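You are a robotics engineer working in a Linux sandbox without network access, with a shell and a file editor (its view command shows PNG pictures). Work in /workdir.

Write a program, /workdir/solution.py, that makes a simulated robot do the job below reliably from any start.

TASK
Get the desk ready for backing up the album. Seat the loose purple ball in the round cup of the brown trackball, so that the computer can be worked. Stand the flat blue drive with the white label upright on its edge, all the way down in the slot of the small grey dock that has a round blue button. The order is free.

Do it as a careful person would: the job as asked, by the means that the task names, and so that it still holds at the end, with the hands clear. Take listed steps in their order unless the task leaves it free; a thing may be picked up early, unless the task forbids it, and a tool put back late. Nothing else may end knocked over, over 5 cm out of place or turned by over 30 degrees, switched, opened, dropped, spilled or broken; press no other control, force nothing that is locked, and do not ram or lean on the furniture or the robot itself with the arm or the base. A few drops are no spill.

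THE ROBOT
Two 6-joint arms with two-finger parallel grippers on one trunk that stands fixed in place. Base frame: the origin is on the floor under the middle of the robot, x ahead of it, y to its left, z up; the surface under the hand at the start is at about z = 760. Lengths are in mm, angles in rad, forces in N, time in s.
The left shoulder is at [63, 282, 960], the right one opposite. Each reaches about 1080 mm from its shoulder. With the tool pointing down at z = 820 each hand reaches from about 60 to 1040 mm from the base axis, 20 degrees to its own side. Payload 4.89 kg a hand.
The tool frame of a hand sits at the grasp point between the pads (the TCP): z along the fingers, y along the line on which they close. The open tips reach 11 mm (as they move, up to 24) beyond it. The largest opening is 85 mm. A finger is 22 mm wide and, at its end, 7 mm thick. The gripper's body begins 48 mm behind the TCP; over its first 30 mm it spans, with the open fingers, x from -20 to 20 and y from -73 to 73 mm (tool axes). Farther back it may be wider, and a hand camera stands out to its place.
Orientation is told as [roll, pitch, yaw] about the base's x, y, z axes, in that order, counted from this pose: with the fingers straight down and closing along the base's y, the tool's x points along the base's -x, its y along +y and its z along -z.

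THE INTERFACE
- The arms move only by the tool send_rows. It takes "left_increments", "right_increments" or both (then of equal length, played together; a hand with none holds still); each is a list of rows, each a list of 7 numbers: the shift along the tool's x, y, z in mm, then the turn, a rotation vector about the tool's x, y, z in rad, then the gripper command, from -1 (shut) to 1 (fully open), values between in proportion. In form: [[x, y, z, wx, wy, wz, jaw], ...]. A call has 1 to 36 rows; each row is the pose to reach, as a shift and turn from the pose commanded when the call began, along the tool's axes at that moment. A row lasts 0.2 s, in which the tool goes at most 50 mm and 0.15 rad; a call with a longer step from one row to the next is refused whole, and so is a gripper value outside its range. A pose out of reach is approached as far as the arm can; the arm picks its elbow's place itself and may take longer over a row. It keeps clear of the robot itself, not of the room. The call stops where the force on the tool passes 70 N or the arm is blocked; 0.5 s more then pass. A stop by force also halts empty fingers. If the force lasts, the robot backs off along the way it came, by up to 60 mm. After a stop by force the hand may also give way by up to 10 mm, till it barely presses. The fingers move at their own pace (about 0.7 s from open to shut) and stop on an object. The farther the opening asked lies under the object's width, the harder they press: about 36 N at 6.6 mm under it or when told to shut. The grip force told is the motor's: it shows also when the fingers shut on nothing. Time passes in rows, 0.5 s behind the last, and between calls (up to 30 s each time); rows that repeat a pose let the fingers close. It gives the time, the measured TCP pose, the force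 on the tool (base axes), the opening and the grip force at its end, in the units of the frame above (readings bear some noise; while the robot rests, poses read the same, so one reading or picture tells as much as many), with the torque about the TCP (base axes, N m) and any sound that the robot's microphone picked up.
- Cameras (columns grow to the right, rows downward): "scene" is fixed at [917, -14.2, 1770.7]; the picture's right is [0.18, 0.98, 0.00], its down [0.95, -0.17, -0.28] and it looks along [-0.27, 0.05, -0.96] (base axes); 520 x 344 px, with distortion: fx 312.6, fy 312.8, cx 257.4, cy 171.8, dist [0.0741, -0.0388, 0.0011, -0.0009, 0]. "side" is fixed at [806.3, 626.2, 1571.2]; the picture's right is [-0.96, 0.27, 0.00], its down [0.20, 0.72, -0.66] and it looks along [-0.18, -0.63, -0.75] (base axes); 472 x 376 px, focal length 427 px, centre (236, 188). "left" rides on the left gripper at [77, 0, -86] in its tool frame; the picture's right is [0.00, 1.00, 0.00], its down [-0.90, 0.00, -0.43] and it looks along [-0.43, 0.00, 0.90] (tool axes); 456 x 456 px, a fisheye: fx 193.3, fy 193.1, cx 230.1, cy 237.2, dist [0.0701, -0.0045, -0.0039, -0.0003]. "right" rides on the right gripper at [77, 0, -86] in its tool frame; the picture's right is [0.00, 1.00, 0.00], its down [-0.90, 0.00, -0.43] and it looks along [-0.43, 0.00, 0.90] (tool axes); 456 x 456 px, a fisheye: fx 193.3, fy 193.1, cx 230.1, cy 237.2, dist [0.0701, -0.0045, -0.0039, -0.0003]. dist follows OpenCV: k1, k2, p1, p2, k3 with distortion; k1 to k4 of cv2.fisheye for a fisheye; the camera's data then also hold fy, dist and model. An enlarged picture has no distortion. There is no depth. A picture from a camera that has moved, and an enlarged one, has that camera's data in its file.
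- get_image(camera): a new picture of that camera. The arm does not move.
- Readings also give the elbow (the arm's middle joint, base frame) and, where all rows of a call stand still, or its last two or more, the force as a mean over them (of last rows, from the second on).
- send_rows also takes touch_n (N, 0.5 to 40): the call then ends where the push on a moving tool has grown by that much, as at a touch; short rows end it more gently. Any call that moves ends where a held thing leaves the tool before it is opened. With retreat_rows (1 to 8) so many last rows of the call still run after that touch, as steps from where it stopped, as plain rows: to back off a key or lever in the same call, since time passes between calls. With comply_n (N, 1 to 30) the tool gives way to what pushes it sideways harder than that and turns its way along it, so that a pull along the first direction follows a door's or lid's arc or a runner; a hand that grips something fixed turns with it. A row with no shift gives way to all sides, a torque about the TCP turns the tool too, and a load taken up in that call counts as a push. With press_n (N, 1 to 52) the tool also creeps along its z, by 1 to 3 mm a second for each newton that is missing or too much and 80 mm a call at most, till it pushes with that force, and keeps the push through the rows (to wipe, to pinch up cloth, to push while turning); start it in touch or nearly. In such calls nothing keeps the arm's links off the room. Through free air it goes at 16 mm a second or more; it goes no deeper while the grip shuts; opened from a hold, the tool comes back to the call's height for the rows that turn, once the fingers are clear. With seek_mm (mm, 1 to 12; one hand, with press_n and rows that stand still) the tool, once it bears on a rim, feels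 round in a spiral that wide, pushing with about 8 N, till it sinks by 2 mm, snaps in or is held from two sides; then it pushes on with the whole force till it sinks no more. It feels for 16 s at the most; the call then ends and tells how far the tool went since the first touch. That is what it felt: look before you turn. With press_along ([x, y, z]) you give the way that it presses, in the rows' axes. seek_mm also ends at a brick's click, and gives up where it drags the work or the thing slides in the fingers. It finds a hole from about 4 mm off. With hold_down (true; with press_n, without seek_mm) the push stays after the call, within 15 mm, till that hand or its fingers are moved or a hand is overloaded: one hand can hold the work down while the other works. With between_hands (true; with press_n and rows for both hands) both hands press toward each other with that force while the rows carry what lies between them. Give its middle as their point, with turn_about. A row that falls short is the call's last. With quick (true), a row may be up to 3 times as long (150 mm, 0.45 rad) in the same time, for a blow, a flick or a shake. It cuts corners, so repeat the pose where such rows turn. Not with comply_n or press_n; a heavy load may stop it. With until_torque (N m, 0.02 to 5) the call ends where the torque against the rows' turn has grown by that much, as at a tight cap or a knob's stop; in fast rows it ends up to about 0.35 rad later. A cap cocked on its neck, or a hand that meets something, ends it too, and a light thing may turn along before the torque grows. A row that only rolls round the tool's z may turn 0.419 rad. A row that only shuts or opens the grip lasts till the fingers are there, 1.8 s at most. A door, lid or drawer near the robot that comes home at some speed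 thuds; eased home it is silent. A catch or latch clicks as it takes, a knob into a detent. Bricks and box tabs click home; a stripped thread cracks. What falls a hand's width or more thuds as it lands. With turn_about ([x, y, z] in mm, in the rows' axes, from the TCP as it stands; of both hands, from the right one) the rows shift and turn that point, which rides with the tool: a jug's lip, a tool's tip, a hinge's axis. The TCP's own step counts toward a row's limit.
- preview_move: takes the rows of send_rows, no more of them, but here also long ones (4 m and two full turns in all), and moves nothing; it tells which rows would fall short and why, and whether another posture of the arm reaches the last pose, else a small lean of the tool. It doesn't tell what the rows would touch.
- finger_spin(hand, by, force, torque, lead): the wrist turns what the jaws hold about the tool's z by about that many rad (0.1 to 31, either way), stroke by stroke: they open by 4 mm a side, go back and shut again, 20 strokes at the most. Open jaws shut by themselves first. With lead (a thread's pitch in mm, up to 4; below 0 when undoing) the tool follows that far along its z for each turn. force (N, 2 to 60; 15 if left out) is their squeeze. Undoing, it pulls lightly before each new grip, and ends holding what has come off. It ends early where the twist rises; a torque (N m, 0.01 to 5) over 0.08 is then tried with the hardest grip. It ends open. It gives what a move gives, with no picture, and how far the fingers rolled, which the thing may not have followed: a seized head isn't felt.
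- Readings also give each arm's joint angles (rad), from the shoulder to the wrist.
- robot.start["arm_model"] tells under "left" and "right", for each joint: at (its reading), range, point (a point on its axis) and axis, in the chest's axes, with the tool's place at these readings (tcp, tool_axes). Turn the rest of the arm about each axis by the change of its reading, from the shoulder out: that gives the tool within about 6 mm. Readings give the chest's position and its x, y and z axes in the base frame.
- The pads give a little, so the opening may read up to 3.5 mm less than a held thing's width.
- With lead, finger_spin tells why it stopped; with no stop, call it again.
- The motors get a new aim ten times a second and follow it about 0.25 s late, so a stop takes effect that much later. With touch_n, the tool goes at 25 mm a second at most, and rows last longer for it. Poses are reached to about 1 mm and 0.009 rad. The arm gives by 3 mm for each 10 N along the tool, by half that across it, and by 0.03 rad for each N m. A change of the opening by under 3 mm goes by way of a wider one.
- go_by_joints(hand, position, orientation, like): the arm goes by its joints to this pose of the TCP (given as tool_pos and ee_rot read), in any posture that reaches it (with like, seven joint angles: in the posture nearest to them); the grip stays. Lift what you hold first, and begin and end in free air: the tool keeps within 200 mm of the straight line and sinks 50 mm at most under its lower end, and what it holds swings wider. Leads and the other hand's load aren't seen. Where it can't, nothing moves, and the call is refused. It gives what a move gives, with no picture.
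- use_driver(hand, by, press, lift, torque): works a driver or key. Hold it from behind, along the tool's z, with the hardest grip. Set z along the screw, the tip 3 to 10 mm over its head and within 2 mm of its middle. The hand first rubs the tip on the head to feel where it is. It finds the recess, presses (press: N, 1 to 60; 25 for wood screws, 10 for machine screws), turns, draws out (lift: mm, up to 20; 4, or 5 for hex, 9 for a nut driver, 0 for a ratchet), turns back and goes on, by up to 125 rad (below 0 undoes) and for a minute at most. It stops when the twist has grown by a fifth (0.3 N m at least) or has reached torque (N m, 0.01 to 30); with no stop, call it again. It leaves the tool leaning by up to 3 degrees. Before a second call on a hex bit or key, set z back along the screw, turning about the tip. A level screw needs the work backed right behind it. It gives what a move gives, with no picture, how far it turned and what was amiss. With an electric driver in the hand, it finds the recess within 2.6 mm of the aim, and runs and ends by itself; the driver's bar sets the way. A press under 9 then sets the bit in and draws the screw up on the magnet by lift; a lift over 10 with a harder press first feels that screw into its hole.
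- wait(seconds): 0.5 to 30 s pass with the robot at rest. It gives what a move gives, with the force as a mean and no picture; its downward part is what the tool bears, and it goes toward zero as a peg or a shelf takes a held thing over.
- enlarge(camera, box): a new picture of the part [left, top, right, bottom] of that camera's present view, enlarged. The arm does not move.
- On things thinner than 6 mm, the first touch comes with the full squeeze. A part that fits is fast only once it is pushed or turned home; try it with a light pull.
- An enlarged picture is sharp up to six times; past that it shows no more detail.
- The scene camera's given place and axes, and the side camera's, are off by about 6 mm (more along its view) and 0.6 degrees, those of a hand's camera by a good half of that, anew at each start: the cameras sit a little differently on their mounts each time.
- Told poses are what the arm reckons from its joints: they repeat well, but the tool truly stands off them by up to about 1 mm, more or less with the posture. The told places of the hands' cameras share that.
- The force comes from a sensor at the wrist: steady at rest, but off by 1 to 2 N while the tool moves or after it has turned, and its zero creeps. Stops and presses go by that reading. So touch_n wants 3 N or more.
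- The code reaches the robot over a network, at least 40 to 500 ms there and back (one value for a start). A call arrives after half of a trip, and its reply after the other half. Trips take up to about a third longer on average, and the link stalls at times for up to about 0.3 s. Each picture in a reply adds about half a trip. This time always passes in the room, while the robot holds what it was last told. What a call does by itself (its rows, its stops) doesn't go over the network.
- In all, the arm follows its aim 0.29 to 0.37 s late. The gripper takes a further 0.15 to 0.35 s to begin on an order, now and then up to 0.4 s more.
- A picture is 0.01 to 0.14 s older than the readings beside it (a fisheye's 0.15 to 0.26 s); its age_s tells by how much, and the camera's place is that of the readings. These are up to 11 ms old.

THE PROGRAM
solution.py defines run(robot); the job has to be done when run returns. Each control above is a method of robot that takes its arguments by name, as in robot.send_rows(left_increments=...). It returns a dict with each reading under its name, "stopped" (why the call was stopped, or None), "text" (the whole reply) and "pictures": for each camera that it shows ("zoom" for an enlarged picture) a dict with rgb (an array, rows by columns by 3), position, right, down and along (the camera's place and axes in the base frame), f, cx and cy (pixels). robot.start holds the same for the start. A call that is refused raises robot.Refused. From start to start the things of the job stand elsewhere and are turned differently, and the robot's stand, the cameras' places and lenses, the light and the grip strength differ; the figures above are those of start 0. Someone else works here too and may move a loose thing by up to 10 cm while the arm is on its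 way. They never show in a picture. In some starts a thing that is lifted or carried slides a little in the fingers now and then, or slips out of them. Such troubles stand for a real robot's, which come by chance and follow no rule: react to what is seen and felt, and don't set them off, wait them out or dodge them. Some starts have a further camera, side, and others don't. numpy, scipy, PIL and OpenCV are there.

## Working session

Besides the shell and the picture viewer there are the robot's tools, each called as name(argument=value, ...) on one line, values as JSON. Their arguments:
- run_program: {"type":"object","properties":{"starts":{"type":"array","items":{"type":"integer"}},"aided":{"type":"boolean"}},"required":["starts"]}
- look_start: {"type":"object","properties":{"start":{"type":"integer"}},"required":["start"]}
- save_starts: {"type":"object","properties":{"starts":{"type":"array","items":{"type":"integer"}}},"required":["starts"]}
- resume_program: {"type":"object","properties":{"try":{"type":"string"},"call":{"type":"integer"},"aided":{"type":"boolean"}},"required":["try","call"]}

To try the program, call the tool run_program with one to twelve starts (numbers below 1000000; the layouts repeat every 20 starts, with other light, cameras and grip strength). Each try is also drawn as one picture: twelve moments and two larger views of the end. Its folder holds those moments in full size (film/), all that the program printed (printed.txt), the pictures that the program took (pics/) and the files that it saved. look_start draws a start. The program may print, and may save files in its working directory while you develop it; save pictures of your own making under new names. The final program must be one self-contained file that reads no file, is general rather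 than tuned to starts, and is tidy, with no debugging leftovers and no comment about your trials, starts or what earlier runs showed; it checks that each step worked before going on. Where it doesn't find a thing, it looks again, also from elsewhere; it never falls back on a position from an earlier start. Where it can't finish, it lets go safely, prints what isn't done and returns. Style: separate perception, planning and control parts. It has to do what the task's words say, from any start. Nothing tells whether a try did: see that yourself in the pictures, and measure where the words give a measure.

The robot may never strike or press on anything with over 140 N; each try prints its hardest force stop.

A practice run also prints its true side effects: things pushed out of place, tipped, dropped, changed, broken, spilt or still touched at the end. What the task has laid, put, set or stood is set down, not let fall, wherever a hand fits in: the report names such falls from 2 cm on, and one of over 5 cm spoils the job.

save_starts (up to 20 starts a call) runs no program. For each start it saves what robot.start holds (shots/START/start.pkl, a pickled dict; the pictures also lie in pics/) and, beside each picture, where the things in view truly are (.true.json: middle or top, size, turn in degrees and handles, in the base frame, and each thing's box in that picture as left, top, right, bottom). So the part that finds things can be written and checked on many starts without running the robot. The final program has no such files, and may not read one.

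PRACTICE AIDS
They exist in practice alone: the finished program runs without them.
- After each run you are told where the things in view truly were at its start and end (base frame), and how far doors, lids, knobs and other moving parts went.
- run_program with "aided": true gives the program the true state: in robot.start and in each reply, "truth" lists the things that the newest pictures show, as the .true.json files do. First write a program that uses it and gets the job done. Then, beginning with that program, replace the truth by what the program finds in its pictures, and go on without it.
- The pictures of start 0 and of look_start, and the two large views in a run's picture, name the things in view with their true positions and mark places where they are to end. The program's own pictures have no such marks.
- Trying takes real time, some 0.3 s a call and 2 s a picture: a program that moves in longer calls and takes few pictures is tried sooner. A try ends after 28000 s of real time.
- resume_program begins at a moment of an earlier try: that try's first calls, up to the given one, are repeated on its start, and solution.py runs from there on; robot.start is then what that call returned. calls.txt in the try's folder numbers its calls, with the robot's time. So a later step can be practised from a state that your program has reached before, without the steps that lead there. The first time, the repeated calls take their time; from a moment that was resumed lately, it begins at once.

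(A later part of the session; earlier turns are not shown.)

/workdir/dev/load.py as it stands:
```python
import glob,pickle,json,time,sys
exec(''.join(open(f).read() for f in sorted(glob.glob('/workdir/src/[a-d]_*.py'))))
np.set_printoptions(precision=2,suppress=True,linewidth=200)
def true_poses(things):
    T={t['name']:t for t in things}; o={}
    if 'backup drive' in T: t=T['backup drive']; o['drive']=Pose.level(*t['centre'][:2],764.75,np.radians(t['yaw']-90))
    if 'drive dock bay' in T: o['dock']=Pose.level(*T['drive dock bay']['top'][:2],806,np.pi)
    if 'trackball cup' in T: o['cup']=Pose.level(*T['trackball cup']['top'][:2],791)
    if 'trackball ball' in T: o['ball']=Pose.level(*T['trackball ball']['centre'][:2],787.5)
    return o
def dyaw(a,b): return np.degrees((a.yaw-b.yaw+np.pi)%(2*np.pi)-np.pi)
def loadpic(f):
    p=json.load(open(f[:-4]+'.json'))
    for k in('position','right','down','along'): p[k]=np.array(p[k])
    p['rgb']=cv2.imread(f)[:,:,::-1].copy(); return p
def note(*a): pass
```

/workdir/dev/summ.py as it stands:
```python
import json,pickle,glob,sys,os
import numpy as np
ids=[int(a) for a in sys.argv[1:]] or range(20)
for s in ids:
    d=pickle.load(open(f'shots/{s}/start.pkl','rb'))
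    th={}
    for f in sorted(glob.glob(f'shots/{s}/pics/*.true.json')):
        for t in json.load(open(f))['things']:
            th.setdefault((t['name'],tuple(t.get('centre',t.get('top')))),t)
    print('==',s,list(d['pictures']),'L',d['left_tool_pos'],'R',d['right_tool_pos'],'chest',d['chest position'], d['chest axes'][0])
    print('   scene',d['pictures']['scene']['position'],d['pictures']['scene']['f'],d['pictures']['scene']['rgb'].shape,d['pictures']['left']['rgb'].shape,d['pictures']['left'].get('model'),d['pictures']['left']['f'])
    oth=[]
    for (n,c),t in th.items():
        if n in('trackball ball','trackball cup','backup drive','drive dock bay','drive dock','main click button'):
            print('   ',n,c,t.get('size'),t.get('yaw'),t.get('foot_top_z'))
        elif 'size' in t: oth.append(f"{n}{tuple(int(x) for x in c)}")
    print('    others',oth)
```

```bash
cd /workdir && cat dev/e2.py dev/e3.py dev/t_fine.py dev/t_ball.py; python3 dev/summ.py; ls runs; cat runs/003*/printed.txt | cut -c1-330 | head -70
```

```text
def run(robot):
    L,R=Arm(robot,'left'),Arm(robot,'right')
    T=lambda n,r=None:truth(robot,n,r)
    bay=np.array(T('drive dock bay')['top']); d=T('backup drive'); c=np.array(d['centre']); y=np.radians(d['yaw']); u=np.array([np.sin(y),-np.cos(y),0]); cup=np.array(T('trackball cup')['top']); ball=np.array(T('trackball ball')['centre'])
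    a=np.radians(45); G=toolR(u,a)
    corner=16.5*G[:,2]-11*G[:,0]
    tip=c-28*u; tip[2]=760
    p=tip-corner
    R.move(p+[0,0,110],G); R.rep('hover'); zoom(robot,'right',c,70); zoom(robot,'side',R.p-80*R.R[:,2],70); zoom(robot,'scene',R.p-80*R.R[:,2],70)
    R.move(p+[0,0,12],G,jaw=0.9); R.rep('low')
    R.move(p+[0,0,-10],G,step=3,touch_n=4); R.rep('touch')
    R.move(p+[0,0,1.2],G); R.rep('back');R.move(p+[0,0,1.2],G); R.rep('back')
    R.grip(-1); R.rep('shut'); zoom(robot,'right',c,100); r=zoom(robot,'side',R.p,40); print(T('backup drive',r))
    grip_R=R.R.T@np.stack([u,np.cross(UP,u),UP],1); grip_p=R.R.T@(np.array([c[0],c[1],764.75])-R.p)
    R.move(R.p+[0,0,130],G); R.rep('lift')
    D=np.stack([-UP,np.cross([-1,0,0],-UP),[-1,0,0]],1); I=D@grip_R.T
    at=lambda h:bay+[0,0,50+h]-I@grip_p
    R.move(at(60),I); R.rep('over'); R.move(at(45),I); R.rep('over'); r=zoom(robot,'right',bay+[0,0,70],110); print(T('backup drive',r)); zoom(robot,'side',bay+[0,0,70],60)
    R.move(at(-4),I,step=4,touch_n=4); R.rep('in'); r=zoom(robot,'right',bay+[0,0,50],110); print(T('backup drive',r))
    R.move(at(-8),I,step=2,touch_n=15); R.rep('push'); r=robot.get_image(camera='right'); print(T('backup drive',r))
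    R.move(R.p+[0,0,3],I,step=2,hold=3); R.rep('ease'); r=robot.get_image(camera='right'); print(T('backup drive',r))
    R.grip(1); R.rep('open'); R.move(R.p-60*I[:,2]); R.rep('back'); r=zoom(robot,'right',bay+[0,0,50],80); print(T('backup drive',r))
    R.move(R.p+[-50,0,120]); R.rep()
    B=rpy(0,0,0)
    L.move(ball+[0,0,100],B); L.rep(); p=np.array([ball[0],ball[1],787.5-5+20.4]); L.move(p,B); L.move(p,B); L.rep(); L.grip(-1); L.rep('shut'); r=zoom(robot,'left',ball,100); zoom(robot,'side',ball,40)
    L.move(p+[0,0,60],B); L.rep(); q=cup+[0,0,27.5+15.4]; L.move(q+[0,0,40],B); L.rep(); r=zoom(robot,'left',cup,100); print(T('trackball ball',r))
    L.move(q+[0,0,-5],B,step=3,touch_n=4); L.rep('touch');  r=zoom(robot,'left',cup,100); print(T('trackball ball',r)); zoom(robot,'side',cup+[0,0,30],32)
    L.grip(0.6); L.rep('open'); L.move(L.p+[0,0,80]); r=zoom(robot,'left',cup,80); print(T('trackball ball',r))
def run(robot):
    L,R=Arm(robot,'left'),Arm(robot,'right')
    T=lambda n,r=None:truth(robot,n,r)
    bay=np.array(T('drive dock bay')['top']); d=T('backup drive'); c=np.array(d['centre']); cup=np.array(T('trackball cup')['top']); ball=np.array(T('trackball ball')['centre'])
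    out={'start':robot.start}
    def shot(a,name,P,rad):
        pic=dict(robot.start['pictures'][a.side]); pic['position']=a.p+a.R@[77,0,-86]; pic['right']=a.R[:,1]; pic['down']=a.R@[-.9025,0,-.4305]; pic['along']=a.R@[-.4305,0,.9025]
        u,v=project(pic,P)[0]; h=193*rad/np.linalg.norm(P-pic['position'])
        r=robot.enlarge(camera=a.side,box=[int(u-h),int(v-h),int(u+h),int(v+h)]); out[name]=dict(r['pictures']['zoom'],tool=(a.p,a.R),truth=r['truth'])
    def view(a,P,spin,tilt,loc=(45,0,100)):
        d=P-a.base; psi=np.arctan2(d[1],d[0])-np.arcsin(a.off/np.hypot(*d[:2]))
        G=a.ori([psi,-tilt,0,spin]); a.move(P-G@loc,G,step=45,turn=.13); 
        if np.linalg.norm(a.p-a.goal[0])>2: a.rep('short')
    park=lambda a:a.move([400,-320*a.sg,1060],R0,step=45,turn=.13)
    park(L); park(R)
    r=robot.get_image(camera='scene'); out['scene']=dict(r['pictures']['scene'],truth=r['truth'])
    dock=bay+[-16,0,33]
    for i,(s,t) in enumerate(((1.8,.35),(-1.8,.35),(0,.35))):
        view(R,dock,s,t); shot(R,f'dock{i}',dock,95)
    view(R,c,0,.6,(30,0,150)); shot(R,'drive',c,110)
    park(R)
    for i,(s,t) in enumerate(((1.8,.2),(-1.8,.2),(0,.2))):
        view(L,cup+[0,0,24],s,t); shot(L,f'cup{i}',cup+[0,0,24],85)
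    view(L,ball,0,0,(20,0,100)); shot(L,'ball',ball,80)
    if 'side' in robot.start['pictures']: zoom(robot,'side',L.p+[0,0,70],75)
    save('data',out)
exec(open('/workdir/dev/load.py').read())
for f in sorted(glob.glob('runs/004_*/data.pkl')):
    d=pickle.load(open(f,'rb')); T=true_poses(d['start']['truth']); m=DOCK
    views=[View(d[f'{m.name}{i}']) for i in range(3)]
    singles=[fit_edges([v],m,detect(v,m,T[m.name],20,1.5,.15)[0][1],[5,5,5,0,0,.05]).pose for v in views]
    r=fit_edges(views,m,T[m.name],[5,5,.5,0,0,.05],np.zeros(6),singles)
    line=f"{r.pose.p-T[m.name].p} {dyaw(r.pose,T[m.name]):.2f} {r.support:.2f} {r.mount_error[:3]}"
    m=DRIVE; v=View(d[m.name],r.mount_error); (s,p),=detect(v,m,T[m.name],45,1.5)
    for play in([5,5,.5,0,0,.1],[5,5,10,0,0,.1],[5,5,10,.1,.1,.1]):
        q=fit_edges([v],m,p,play); line+=f" | {q.pose.p-T[m.name].p} {np.degrees(T[m.name].step_to(q.pose)[3:]).round(1)} {q.support:.2f}"
    print(line)
exec(open('/workdir/dev/load.py').read())
ims=[]
for f in sorted(glob.glob('runs/004_*/data.pkl')):
    d=pickle.load(open(f,'rb')); T=true_poses(d['start']['truth'])
    views=[View(d[f'cup{i}']) for i in range(3)]
    singles=[fit_edges([v],CUP,detect(v,CUP,T['cup'],20,1.5)[0][1],[5,5,5,0,0,0]).pose for v in views]
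    r=fit_edges(views,CUP,T['cup'],[5,5,.3,0,0,0],np.zeros(6),singles)
    v=View(d['ball'],r.mount_error); (s,p),=detect(v,BALL,T['ball'],20,1.5)
    line=f"{r.pose.p-T['cup'].p} {r.mount_error[:3]}"
    for e in(Edge(BALL_DISC,'purple',-1),Edge(BALL_DISC,None,0)):
        m=BALL._replace(edges=[e]); q=fit_edges([v],m,p,[5,5,10,0,0,0]); line+=f" | {q.pose.p-T['ball'].p} {q.support:.2f}"
        px,_,w=trace_edge(v,v.camera,e,*outline(m,e,q.pose,v.camera),2.0)
        c=v.project(q.pose.p); im=cv2.resize(d['ball']['rgb'],None,fx=2,fy=2,interpolation=cv2.INTER_CUBIC)
        for a,b in zip(px,w): cv2.circle(im,tuple(np.round(a*2+.5).astype(int)),1,(0,255,0) if b>.3 else (255,0,0),-1)
        x,y=(c*2).astype(int); ims.append(im[y-165:y+165,x-165:x+165])
    print(line)
cv2.imwrite('dev/t.png',np.vstack([np.hstack(ims[i:i+4]) for i in(0,4,8)])[:,:,::-1])
== 0 ['scene', 'right', 'left', 'side'] L [529.3, 297.7, 1079.6] R [665.2, -247.0, 1015.8] chest [-0.0, 0.1, 960.0] [1.0, -0.0002, 0.0]
   scene [ 917.   -14.2 1770.7] 312.6 (344, 520, 3) (456, 456, 3) fisheye 193.3
    trackball ball (653.0, 322.0, 787.0) [55.0, 55.0, 55.0] -81.0 [760.0, 815.0]
    trackball cup (803.0, 255.0, 768.0) [57.0, 57.0] -90.0 None
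    backup drive (975.0, 14.0, 765.0) [70.0, 100.0, 10.0] 42.0 [760.0, 769.0]
    drive dock bay (816.0, -210.0, 773.0) [74.0, 14.0] -90.0 None
    drive dock (800.0, -210.0, 783.0) [110.0, 90.0, 46.0] -90.0 [760.0, 806.0]
    main click button (757.0, 283.0, 776.0) None None None
    others ['cassette player(562, -222, 787)', 'cassette(610, -40, 766)', 'cassette(490, -30, 766)']
== 1 ['scene', 'right', 'left', 'side'] L [617.0, 335.2, 1056.0] R [552.6, -93.3, 1052.6] chest [0.1, 0.0, 960.0] [1.0, -0.0002, 0.0]
   scene [ 875.6   83.  1759.2] 344.4 (344, 520, 3) (456, 456, 3) fisheye 193.3
    trackball ball (627.0, 319.0, 787.0) [55.0, 55.0, 55.0] -17.0 [760.0, 815.0]
    trackball cup (853.0, 305.0, 768.0) [57.0, 57.0] -90.0 None
    backup drive (966.0, 85.0, 765.0) [70.0, 100.0, 10.0] -90.0 [760.0, 769.0]
    drive dock bay (866.0, -160.0, 773.0) [74.0, 14.0] -90.0 None
    main click button (807.0, 333.0, 776.0) None None None
    others ['cassette player(612, -172, 787)', 'cassette(540, 20, 766)', 'cassette(660, 10, 766)', 'trackball(848, 302, 776)']
== 2 ['scene', 'right', 'left', 'side'] L [618.0, 351.9, 1099.2] R [541.7, -141.3, 1095.9] chest [-0.0, -0.1, 959.9] [1.0, -0.0002, 0.0]
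   scene [ 840.3   52.5 1773.9] 423.3 (344, 520, 3) (456, 456, 3) fisheye 193.3
    trackball ball (684.0, 238.0, 787.0) [55.0, 55.0, 55.0] 98.0 [760.0, 815.0]
    trackball cup (853.0, 205.0, 768.0) [57.0, 57.0] -90.0 None
    backup drive (906.0, 10.0, 765.0) [70.0, 100.0, 10.0] -22.0 [760.0, 769.0]
    drive dock bay (866.0, -260.0, 773.0) [74.0, 14.0] -90.0 None
    main click button (807.0, 233.0, 776.0) None None None
    others ['cassette(540, -80, 766)', 'cassette player(612, -272, 787)', 'cassette(660, -90, 766)']
== 3 ['scene', 'right', 'left', 'side'] L [534.3, 279.9, 1031.3] R [533.4, -173.1, 1087.0] chest [0.1, -0.1, 960.0] [1.0, 0.0, 0.0]
   scene [ 979.7   78.8 1752.9] 292.0 (344, 520, 3) (456, 456, 3) fisheye 193.3
    trackball ball (502.0, 273.0, 787.0) [55.0, 55.0, 55.0] -114.0 [760.0, 815.0]
    trackball cup (803.0, 305.0, 768.0) [57.0, 57.0] -90.0 None
    backup drive (972.0, 19.0, 765.0) [70.0, 100.0, 10.0] 100.0 [760.0, 769.0]
    drive dock bay (816.0, -160.0, 773.0) [74.0, 14.0] -90.0 None
    main click button (757.0, 333.0, 776.0) None None None
    others ['cassette player(562, -172, 787)', 'cassette(490, 20, 766)', 'cassette(610, 10, 766)', 'trackball(798, 302, 776)']
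== 4 ['scene', 'right', 'left', 'side'] L [608.4, 412.1, 1069.9] R [548.0, -121.6, 1047.9] chest [0.1, 0.1, 960.2] [1.0, -0.0002, 0.0]
   scene [ 998.4 -182.4 2097.9] 403.0 (344, 520, 3) (456, 456, 3) fisheye 193.3
    trackball ball (506.0, 328.0, 787.0) [55.0, 55.0, 55.0] -120.0 [760.0, 815.0]
    trackball cup (853.0, 255.0, 768.0) [57.0, 57.0] -90.0 None
    backup drive (875.0, -29.0, 765.0) [70.0, 100.0, 10.0] 88.0 [760.0, 769.0]
    drive dock bay (866.0, -210.0, 773.0) [74.0, 14.0] -90.0 None
    main click button (807.0, 283.0, 776.0) None None None
    others ['cassette player(612, -222, 787)', 'cassette(540, -30, 766)', 'cassette(660, -40, 766)']
== 5 ['scene', 'right', 'left', 'side'] L [595.9, 286.0, 1013.4] R [594.0, -176.3, 1019.5] chest [-0.1, 0.2, 959.9] [1.0, -0.0002, 0.0]
   scene [ 794.2  179.8 1801.1] 366.2 (344, 520, 3) (456, 456, 3) fisheye 193.3
    trackball ball (695.0, 421.0, 787.0) [55.0, 55.0, 55.0] 11.0 [760.0, 815.0]
    trackball cup (803.0, 255.0, 768.0) [57.0, 57.0] -90.0 None
    backup drive (965.0, -66.0, 765.0) [70.0, 100.0, 10.0] -31.0 [760.0, 769.0]
    drive dock bay (816.0, -210.0, 773.0) [74.0, 14.0] -90.0 None
    main click button (757.0, 283.0, 776.0) None None None
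    drive dock (800.0, -210.0, 783.0) [110.0, 90.0, 46.0] -90.0 [760.0, 806.0]
    others ['cassette player(562, -222, 787)', 'cassette(610, -40, 766)', 'cassette(490, -30, 766)']
== 6 ['scene', 'right', 'left', 'side'] L [631.9, 479.1, 995.2] R [629.5, -219.8, 1035.2] chest [0.0, 0.0, 960.0] [1.0, -0.0002, 0.0]
   scene [ 494.7  118.7 1830.5] 300.1 (344, 520, 3) (456, 456, 3) fisheye 193.3
    trackball ball (514.0, 287.0, 787.0) [55.0, 55.0, 55.0] -150.0 [760.0, 815.0]
    trackball cup (803.0, 305.0, 768.0) [57.0, 57.0] -90.0 None
    backup drive (793.0, 23.0, 765.0) [70.0, 100.0, 10.0] 72.0 [760.0, 769.0]
    drive dock bay (816.0, -160.0, 773.0) [74.0, 14.0] -90.0 None
    main click button (757.0, 333.0, 776.0) None None None
    others ['cassette player(562, -172, 787)']
== 7 ['scene', 'right', 'left', 'side'] L [642.3, 457.1, 1056.4] R [535.5, -165.9, 1034.0] chest [0.1, 0.0, 960.1] [1.0, -0.0002, 0.0]
   scene [ 540.   39. 1857.] 404.9 (344, 520, 3) (456, 456, 3) fisheye 193.3
    trackball ball (492.0, 279.0, 787.0) [55.0, 55.0, 55.0] 121.0 [760.0, 815.0]
    trackball cup (853.0, 305.0, 768.0) [57.0, 57.0] -90.0 None
    backup drive (821.0, -3.0, 765.0) [70.0, 100.0, 10.0] -8.0 [760.0, 769.0]
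    drive dock bay (866.0, -160.0, 773.0) [74.0, 14.0] -90.0 None
    main click button (807.0, 333.0, 776.0) None None None
    others ['cassette player(612, -172, 787)', 'cassette(540, 20, 766)', 'cassette(660, 10, 766)']
== 8 ['scene', 'right', 'left', 'side'] L [615.4, 325.9, 1090.6] R [545.8, -126.8, 1046.7] chest [-0.1, 0.3, 959.8] [1.0, -0.0002, 0.0]
   scene [ 798.2  245.5 1746.4] 376.4 (344, 520, 3) (456, 456, 3) fisheye 193.3
    trackball ball (487.0, 203.0, 787.0) [55.0, 55.0, 55.0] -30.0 [760.0, 815.0]
    trackball cup (803.0, 255.0, 768.0) [57.0, 57.0] -90.0 None
    backup drive (835.0, 67.0, 765.0) [70.0, 100.0, 10.0] 5.0 [760.0, 769.0]
    drive dock bay (816.0, -210.0, 773.0) [74.0, 14.0] -90.0 None
    main click button (757.0, 283.0, 776.0) None None None
    drive dock (800.0, -210.0, 783.0) [110.0, 90.0, 46.0] -90.0 [760.0, 806.0]
    others ['cassette player(562, -222, 787)', 'cassette(610, -40, 766)', 'cassette(490, -30, 766)']
== 9 ['scene', 'right', 'left', 'side'] L [700.1, 314.4, 1032.9] R [653.4, -242.4, 1014.0] chest [-0.2, -0.1, 959.9] [1.0, -0.0002, 0.0]
   scene [ 582.   -59.2 1760.2] 375.8 (344, 520, 3) (456, 456, 3) fisheye 193.3
    trackball ball (596.0, 125.0, 787.0) [55.0, 55.0, 55.0] -59.0 [760.0, 815.0]
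    trackball cup (803.0, 205.0, 768.0) [57.0, 57.0] -90.0 None
    backup drive (910.0, -24.0, 765.0) [70.0, 100.0, 10.0] 112.0 [760.0, 769.0]
    drive dock bay (816.0, -260.0, 773.0) [74.0, 14.0] -90.0 None
    drive dock (800.0, -260.0, 783.0) [110.0, 90.0, 46.0] -90.0 [760.0, 806.0]
    main click button (757.0, 233.0, 776.0) None None None
    others ['cassette player(562, -272, 787)', 'cassette(610, -90, 766)']
== 10 ['scene', 'right', 'left', 'side'] L [511.9, 339.8, 1032.2] R [535.6, -165.4, 1009.1] chest [0.2, 0.1, 959.8] [1.0, -0.0002, 0.0]
   scene [ 796.2 -164.7 1775.5] 323.0 (344, 520, 3) (456, 456, 3) fisheye 193.3
    trackball ball (567.0, 365.0, 787.0) [55.0, 55.0, 55.0] -12.0 [760.0, 815.0]
    trackball cup (903.0, 305.0, 768.0) [57.0, 57.0] -90.0 None
    backup drive (986.0, 65.0, 765.0) [70.0, 100.0, 10.0] -94.0 [760.0, 769.0]
    drive dock bay (916.0, -160.0, 773.0) [74.0, 14.0] -90.0 None
    drive dock (900.0, -160.0, 783.0) [110.0, 90.0, 46.0] -90.0 [760.0, 806.0]
    main click button (857.0, 333.0, 776.0) None None None
    others ['cassette player(662, -172, 787)', 'cassette(590, 20, 766)', 'cassette(710, 10, 766)']
== 11 ['scene', 'right', 'left', 'side'] L [648.9, 391.7, 1054.9] R [566.6, -207.0, 1043.3] chest [0.0, -0.1, 959.8] [1.0, -0.0002, 0.0]
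   scene [ 871.2 -147.4 1759.4] 281.4 (344, 520, 3) (456, 456, 3) fisheye 193.3
    trackball ball (570.0, 369.0, 787.0) [55.0, 55.0, 55.0] -76.0 [760.0, 815.0]
    trackball cup (853.0, 255.0, 768.0) [57.0, 57.0] -90.0 None
    backup drive (853.0, -51.0, 765.0) [70.0, 100.0, 10.0] 59.0 [760.0, 769.0]
    drive dock bay (866.0, -210.0, 773.0) [74.0, 14.0] -90.0 None
    main click button (807.0, 283.0, 776.0) None None None
    others ['cassette player(612, -222, 787)', 'cassette(540, -30, 766)', 'cassette(660, -40, 766)']
== 12 ['scene', 'right', 'left', 'side'] L [517.8, 301.1, 1000.9] R [694.5, -259.0, 1027.6] chest [-0.1, -0.1, 959.9] [1.0, -0.0002, 0.0]
   scene [1133.8   65.5 2031.1] 458.6 (344, 520, 3) (456, 456, 3) fisheye 193.3
    trackball ball (633.0, 184.0, 787.0) [55.0, 55.0, 55.0] -64.0 [760.0, 815.0]
    trackball cup (853.0, 205.0, 768.0) [57.0, 57.0] -90.0 None
    backup drive (934.0, -9.0, 765.0) [70.0, 100.0, 10.0] -130.0 [760.0, 769.0]
    drive dock bay (866.0, -260.0, 773.0) [74.0, 14.0] -90.0 None
    drive dock (850.0, -260.0, 783.0) [110.0, 90.0, 46.0] -90.0 [760.0, 806.0]
    others ['cassette player(612, -272, 787)', 'cassette(660, -90, 766)', 'cassette(540, -80, 766)']
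== 13 ['scene', 'right', 'left', 'side'] L [619.9, 276.3, 1080.6] R [656.8, -268.0, 1063.3] chest [0.1, 0.1, 959.9] [1.0, -0.0002, 0.0]
   scene [ 819.1 -159.3 1828.8] 292.3 (344, 520, 3) (456, 456, 3) fisheye 193.3
    trackball ball (512.0, 360.0, 787.0) [55.0, 55.0, 55.0] -15.0 [760.0, 815.0]
    trackball cup (853.0, 255.0, 768.0) [57.0, 57.0] -90.0 None
    backup drive (985.0, -109.0, 765.0) [70.0, 100.0, 10.0] 159.0 [760.0, 769.0]
    drive dock bay (866.0, -210.0, 773.0) [74.0, 14.0] -90.0 None
    drive dock (850.0, -210.0, 783.0) [110.0, 90.0, 46.0] -90.0 [760.0, 806.0]
    main click button (807.0, 283.0, 776.0) None None None
    others ['cassette player(612, -222, 787)', 'cassette(660, -40, 766)', 'trackball(848, 252, 776)']
== 14 ['scene', 'right', 'left', 'side'] L [717.2, 348.8, 1024.4] R [586.7, -185.4, 1016.4] chest [0.0, 0.1, 960.2] [1.0, -0.0002, 0.0]
   scene [ 545.1 -223.8 1771.2] 347.5 (344, 520, 3) (456, 456, 3) fisheye 193.3
    trackball ball (578.0, 298.0, 787.0) [55.0, 55.0, 55.0] 11.0 [760.0, 815.0]
    trackball cup (803.0, 205.0, 768.0) [57.0, 57.0] -90.0 None
    backup drive (944.0, 11.0, 765.0) [70.0, 100.0, 10.0] -12.0 [760.0, 769.0]
    drive dock bay (816.0, -260.0, 773.0) [74.0, 14.0] -90.0 None
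    main click button (757.0, 233.0, 776.0) None None None
    others ['cassette player(562, -272, 787)', 'cassette(610, -90, 766)', 'cassette(490, -80, 766)', 'trackpad(838, 365, 765)']
== 15 ['scene', 'right', 'left', 'side'] L [647.9, 407.1, 1056.3] R [541.6, -143.4, 1096.8] chest [-0.2, -0.1, 959.8] [1.0, -0.0002, 0.0]
   scene [ 890.2  105.6 1768.6] 401.1 (344, 520, 3) (456, 456, 3) fisheye 193.3
    trackball ball (543.0, 244.0, 787.0) [55.0, 55.0, 55.0] 142.0 [760.0, 815.0]
    trackball cup (803.0, 255.0, 768.0) [57.0, 57.0] -90.0 None
    backup drive (752.0, 19.0, 765.0) [70.0, 100.0, 10.0] 167.0 [760.0, 769.0]
    drive dock bay (816.0, -210.0, 773.0) [74.0, 14.0] -90.0 None
    main click button (757.0, 283.0, 776.0) None None None
    others ['cassette player(562, -222, 787)', 'trackpad(838, 415, 765)']
== 16 ['scene', 'right', 'left', 'side'] L [643.3, 312.8, 997.7] R [540.7, -149.4, 1009.7] chest [0.2, -0.2, 959.7] [1.0, -0.0002, 0.0]
   scene [ 784.8   85.5 1786.4] 400.4 (344, 520, 3) (456, 456, 3) fisheye 193.3
    trackball ball (701.0, 416.0, 787.0) [55.0, 55.0, 55.0] -148.0 [760.0, 815.0]
    trackball cup (803.0, 255.0, 768.0) [57.0, 57.0] -90.0 None
    backup drive (863.0, 6.0, 765.0) [70.0, 100.0, 10.0] 108.0 [760.0, 769.0]
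    drive dock bay (816.0, -210.0, 773.0) [74.0, 14.0] -90.0 None
    main click button (757.0, 283.0, 776.0) None None None
    others ['cassette player(562, -222, 787)', 'cassette(490, -30, 766)', 'cassette(610, -40, 766)', 'trackball(798, 252, 776)']
== 17 ['scene', 'right', 'left', 'side'] L [511.2, 309.2, 1071.7] R [529.4, -184.1, 1033.2] chest [-0.2, 0.2, 960.0] [1.0, -0.0002, 0.0]
   scene [ 878.9 -243.9 1754.9] 287.2 (344, 520, 3) (456, 456, 3) fisheye 193.3
    trackball ball (605.0, 301.0, 787.0) [55.0, 55.0, 55.0] -54.0 [760.0, 815.0]
    trackball cup (803.0, 255.0, 768.0) [57.0, 57.0] -90.0 None
    backup drive (961.0, -135.0, 765.0) [70.0, 100.0, 10.0] -36.0 [760.0, 769.0]
    drive dock bay (816.0, -210.0, 773.0) [74.0, 14.0] -90.0 None
    drive dock (800.0, -210.0, 783.0) [110.0, 90.0, 46.0] -90.0 [760.0, 806.0]
    main click button (757.0, 283.0, 776.0) None None None
    others ['cassette player(562, -222, 787)', 'cassette(490, -30, 766)', 'cassette(610, -40, 766)']
== 18 ['scene', 'right', 'left', 'side'] L [644.6, 347.0, 1005.1] R [652.1, -202.9, 1039.5] chest [0.1, 0.1, 959.9] [1.0, -0.0002, 0.0]
   scene [ 611.6 -250.7 1762. ] 375.3 (344, 520, 3) (456, 456, 3) fisheye 193.3
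    trackball ball (599.0, 391.0, 787.0) [55.0, 55.0, 55.0] 157.0 [760.0, 815.0]
    trackball cup (853.0, 255.0, 768.0) [57.0, 57.0] -90.0 None
    backup drive (973.0, -53.0, 765.0) [70.0, 100.0, 10.0] 153.0 [760.0, 769.0]
    drive dock bay (866.0, -210.0, 773.0) [74.0, 14.0] -90.0 None
    main click button (807.0, 283.0, 776.0) None None None
    drive dock (850.0, -210.0, 783.0) [110.0, 90.0, 46.0] -90.0 [760.0, 806.0]
    others ['cassette player(612, -222, 787)', 'cassette(660, -40, 766)', 'trackball(848, 252, 776)']
== 19 ['scene', 'right', 'left', 'side'] L [529.3, 383.3, 1027.9] R [538.2, -155.8, 1076.8] chest [0.0, 0.0, 959.9] [1.0, -0.0002, 0.0]
   scene [ 792.9   97.3 1801.3] 441.7 (344, 520, 3) (456, 456, 3) fisheye 193.3
    trackball ball (711.0, 396.0, 787.0) [55.0, 55.0, 55.0] -119.0 [760.0, 815.0]
    trackball cup (853.0, 255.0, 768.0) [57.0, 57.0] -90.0 None
    backup drive (783.0, 38.0, 765.0) [70.0, 100.0, 10.0] 125.0 [760.0, 769.0]
    drive dock bay (866.0, -210.0, 773.0) [74.0, 14.0] -90.0 None
    main click button (807.0, 283.0, 776.0) None None None
    others ['cassette player(612, -222, 787)', 'cassette(540, -30, 766)', 'cassette(660, -40, 766)']
002_start0
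003_start19
004_start20
004_start21
004_start22
004_start23
004_start24
004_start25
004_start26
004_start27
004_start28
004_start29
hover right t 6.5 p [756.6  20.2 889.4] err [-0.3  0.5 -0. ] [-0.    -0.002 -0.002] f [-3.4 -4.3  7.8] tq [-0.02  0.31  0.16] gap 85.0 0.1 q7 2.951 []
low right t 10.1 p [757.2  19.7 792.1] err [ 0.3 -0.   0.7] [-0.001 -0.003 -0.   ] f [-3.  -4.3  7.8] tq [-0.03  0.35  0.15] gap 81.5 0.0 q7 2.95 []
touch right t 12.5 p [758.2  20.4 776.3] err [1.3 0.7 6.9] [ 0.002 -0.005  0.   ] f [-0.4 -0.9  3.3] tq [0.   0.03 0.04] gap 81.5 1.0 q7 2.951 ['the right forearm leant on something, up to 31 N', 'hardest press of base, trunk or arm so far: 31 N']
back right t 13.5 p [756.5  20.1 777.8] err [-0.4  0.4 -2.8] [ 0.001 -0.001 -0.   ] f [-0.2  0.5  0.1] tq [-0.05 -0.03 -0.03] gap 81.5 0.1 q7 2.951 ['the right forearm leant on something, up to 31 N', 'hardest press of base, trunk or arm so far: 31 N']
back right t 14.4 p [756.3  19.6 778.2] err [-0.6 -0.1 -2.4] [-0.     0.004  0.002] f [-0.4  0.5 -0.5] tq [-0.01 -0.08 -0.05] gap 81.5 0.0 q7 2.95 ['the right forearm leant on something, up to 21 N', 'hardest press of base, trunk or arm so far: 31 N']
shut right t 16.6 p [756.5  18.6 779.6] err [-0.4 -1.1 -1. ] [-0.001  0.006  0.006] f [0.  0.8 2.4] tq [-0.03 -0.06 -0.03] gap 70.0 28.3 q7 2.944 ['the right forearm leant on something, up to 12 N', 'hardest press of base, trunk or arm so far: 31 N']
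{'name': 'backup drive', 'centre': [783.0, 38.0, 765.0], 'size': [70.0, 100.0, 10.0], 'yaw': 125.0, 'tilt': 0, 'foot_top_z': [760.0, 770.0]}
lift right t 19.3 p [756.7  18.7 906.2] err [ 0.2  0.1 -3.4] [-0.     0.006 -0.006] f [-0.4  0.  -1.7] tq [ 0.03 -0.09 -0.02] gap 70.0 28.7 q7 2.955 ['the right forearm leant on something, up to 6 N', 'hardest press of base, trunk or arm so far: 31 N']
over right t 25.9 p [ 851.9 -209.4  916.4] err [ 0.8 -0.1  0.6] [-0.001 -0.003  0.001] f [  5.2   6.1 -12.6] tq [-0.52 -0.65 -0.6 ] gap 70.0 28.5 q7 0.082 ['hardest press of base, trunk or arm so far: 31 N']
over right t 27.0 p [ 850.9 -209.4  900.7] err [-0.2 -0.1 -0.1] [0.    0.002 0.001] f [  5.5   5.7 -12.5] tq [-0.46 -0.59 -0.55] gap 70.0 28.7 q7 0.084 ['hardest press of base, trunk or arm so far: 31 N']
{'name': 'backup drive', 'centre': [866.0, -209.0, 868.0], 'size': [70.0, 100.0, 10.0], 'yaw': -90.0, 'tilt': 90, 'foot_top_z': [818.0, 918.0]}
STOP stopped in row 13 (right hand): the force on the tool changed by as much as was asked; the commanded pose now lies on the row's line, as far along as the tool got
in right t 31.7 p [ 851.4 -209.5  855.7] err [ 0.2 -0.2  3.9] [0.001 0.002 0.001] f [ 0.1  0.2 -0.1] tq [-0.01 -0.09 -0.02] gap 70.0 29.0 q7 0.084 ['hardest press of base, trunk or arm so far: 31 N', "stopped in row 13 (right hand): the force on the tool changed by as much as was asked; the commanded pose now lies on the row's l
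{'name': 'backup drive', 'centre': [866.0, -209.0, 823.0], 'size': [70.0, 100.0, 10.0], 'yaw': -90.0, 'tilt': 90, 'foot_top_z': [773.0, 873.0]}
push right t 33.8 p [ 851.1 -209.4  855.3] err [-0.  -0.1  7.5] [ 0.001 -0.012  0.   ] f [-0.6 -0.5 13. ] tq [-0.02 -0.01  0.01] gap 70.0 28.8 q7 0.084 ['hardest press of base, trunk or arm so far: 31 N']
{'name': 'backup drive', 'centre': [866.0, -209.0, 823.0], 'size': [70.0, 100.0, 10.0], 'yaw': -90.0, 'tilt': 90, 'foot_top_z': [773.0, 873.0]}
ease right t 35.8 p [ 851.3 -209.4  855.4] err [ 0.2  0.  -2.9] [-0.001 -0.007 -0.   ] f [1.7 0.2 7.6] tq [ 0.08 -0.21  0.  ] gap 70.0 28.4 q7 0.084 ['hardest press of base, trunk or arm so far: 31 N']
{'name': 'backup drive', 'centre': [866.0, -209.0, 823.0], 'size': [70.0, 100.0, 10.0], 'yaw': -90.0, 'tilt': 90, 'foot_top_z': [773.0, 873.0]}
open right t 38.0 p [ 851.2 -209.4  855.5] err [ 0.1  0.  -2.8] [-0.001 -0.007 -0.   ] f [ 0.3  0.1 -0.3] tq [ 0.01  0.02 -0.01] gap 85.0 0.0 q7 0.084 ['hardest press of base, trunk or arm so far: 31 N']
back right t 39.3 p [ 809.  -208.5  893.4] err [ 0.5  0.6 -4.3] [-0.002  0.016  0.001] f [ 0.5  0.  -0.4] tq [-0.02  0.05  0.  ] gap 85.0 0.0 q7 0.091 ['hardest press of base, trunk or arm so far: 31 N']
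{'name': 'backup drive', 'centre': [866.0, -209.0, 823.0], 'size': [70.0, 100.0, 10.0], 'yaw': -90.0, 'tilt': 90, 'foot_top_z': [773.0, 873.0]}
 right t 41.8 p [ 758.5 -208.1 1013.7] err [-0.5  0.4  0.3] [-0.     0.002 -0.   ] f [ 0.3 -0.1 -0.6] tq [-0.01 -0.02  0.  ] gap 85.0 0.1 q7 0.099 ['hardest press of base, trunk or arm so far: 31 N']
 left t 44.0 p [710.7 395.7 887.2] err [-0.3 -0.3  0.2] [0.    0.004 0.   ] f [-0.2 -0.3  0.1] tq [ 0.03 -0.02 -0.01] gap 85.0 0.1 q7 -0.171 ['hardest press of base, trunk or arm so far: 31 N']
 left t 46.5 p [711.  396.2 802.5] err [ 0.   0.2 -0.4] [ 0.002 -0.005  0.   ] f [-0.3  0.   0.1] tq [-0.01 -0.01  0.01] gap 85.0 0.0 q7 -0.171 ['hardest press of base, trunk or arm so far: 31 N']
shut left t 48.7 p [711.  396.1 802.6] err [ 0.   0.1 -0.3] [ 0.002 -0.005  0.   ] f [-0.2  0.3  0. ] tq [-0.05 -0.01  0.  ] gap 54.9 28.8 q7 -0.171 ['hardest press of base, trunk or arm so far: 31 N']
 left t 51.0 p [710.5 396.2 863.5] err [-0.5  0.2  0.6] [-0.002  0.004  0.   ] f [ 0.1  0.3 -2. ] tq [-0.04  0.03  0.01] gap 54.9 28.7 q7 -0.171 ['hardest press of base, trunk or arm so far: 31 N']
 left t 53.0 p [853.1 254.2 851.2] err [ 0.1 -0.8  0.3] [0.    0.004 0.   ] f [ 0.   0.5 -0.9] tq [-0.1   0.02  0.  ] gap 54.9 29.0 q7 0.04 ['hardest press of base, trunk or arm so far: 31 N']
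{'name': 'trackball ball', 'centre': [853.0, 255.0, 835.0], 'size': [55.0, 55.0, 55.0], 'yaw': -119.0, 'tilt': 1, 'foot_top_z': [808.0, 863.0]}
STOP stopped in row 16 (left hand): the force on the tool changed by as much as was asked; the commanded pose now lies on the row's line, as far along as the tool got
touch left t 57.5 p [853.3 255.2 811.4] err [0.3 0.2 5.5] [ 0.    -0.003  0.   ] f [ 0.5 -0.3 -0.2] tq [0.03 0.05 0.02] gap 54.9 29.0 q7 0.038 ['hardest press of base, trunk or arm so far: 31 N', "stopped in row 16 (left hand): the force on the tool changed by as much as was asked; the commanded pose now lies on the row's line, 
{'name': 'trackball ball', 'centre': [853.0, 255.0, 796.0], 'size': [55.0, 55.0, 55.0], 'yaw': -119.0, 'tilt': 0, 'foot_top_z': [768.0, 824.0]}
open left t 60.0 p [853.3 255.2 811.5] err [0.3 0.2 5.6] [ 0.    -0.005  0.   ] f [-0.1  0.1  0.2] tq [-0.02 -0.01  0.02] gap 68.9 0.2 q7 0.038 ['hardest press of base, trunk or arm so far: 31 N']
{'name': 'trackball ball', 'centre': [853.0, 255.0, 795.0], 'size': [55.0, 55.0, 55.0], 'yaw': -119.0, 'tilt': 2, 'foot_top_z': [766.0, 824.0]}
```

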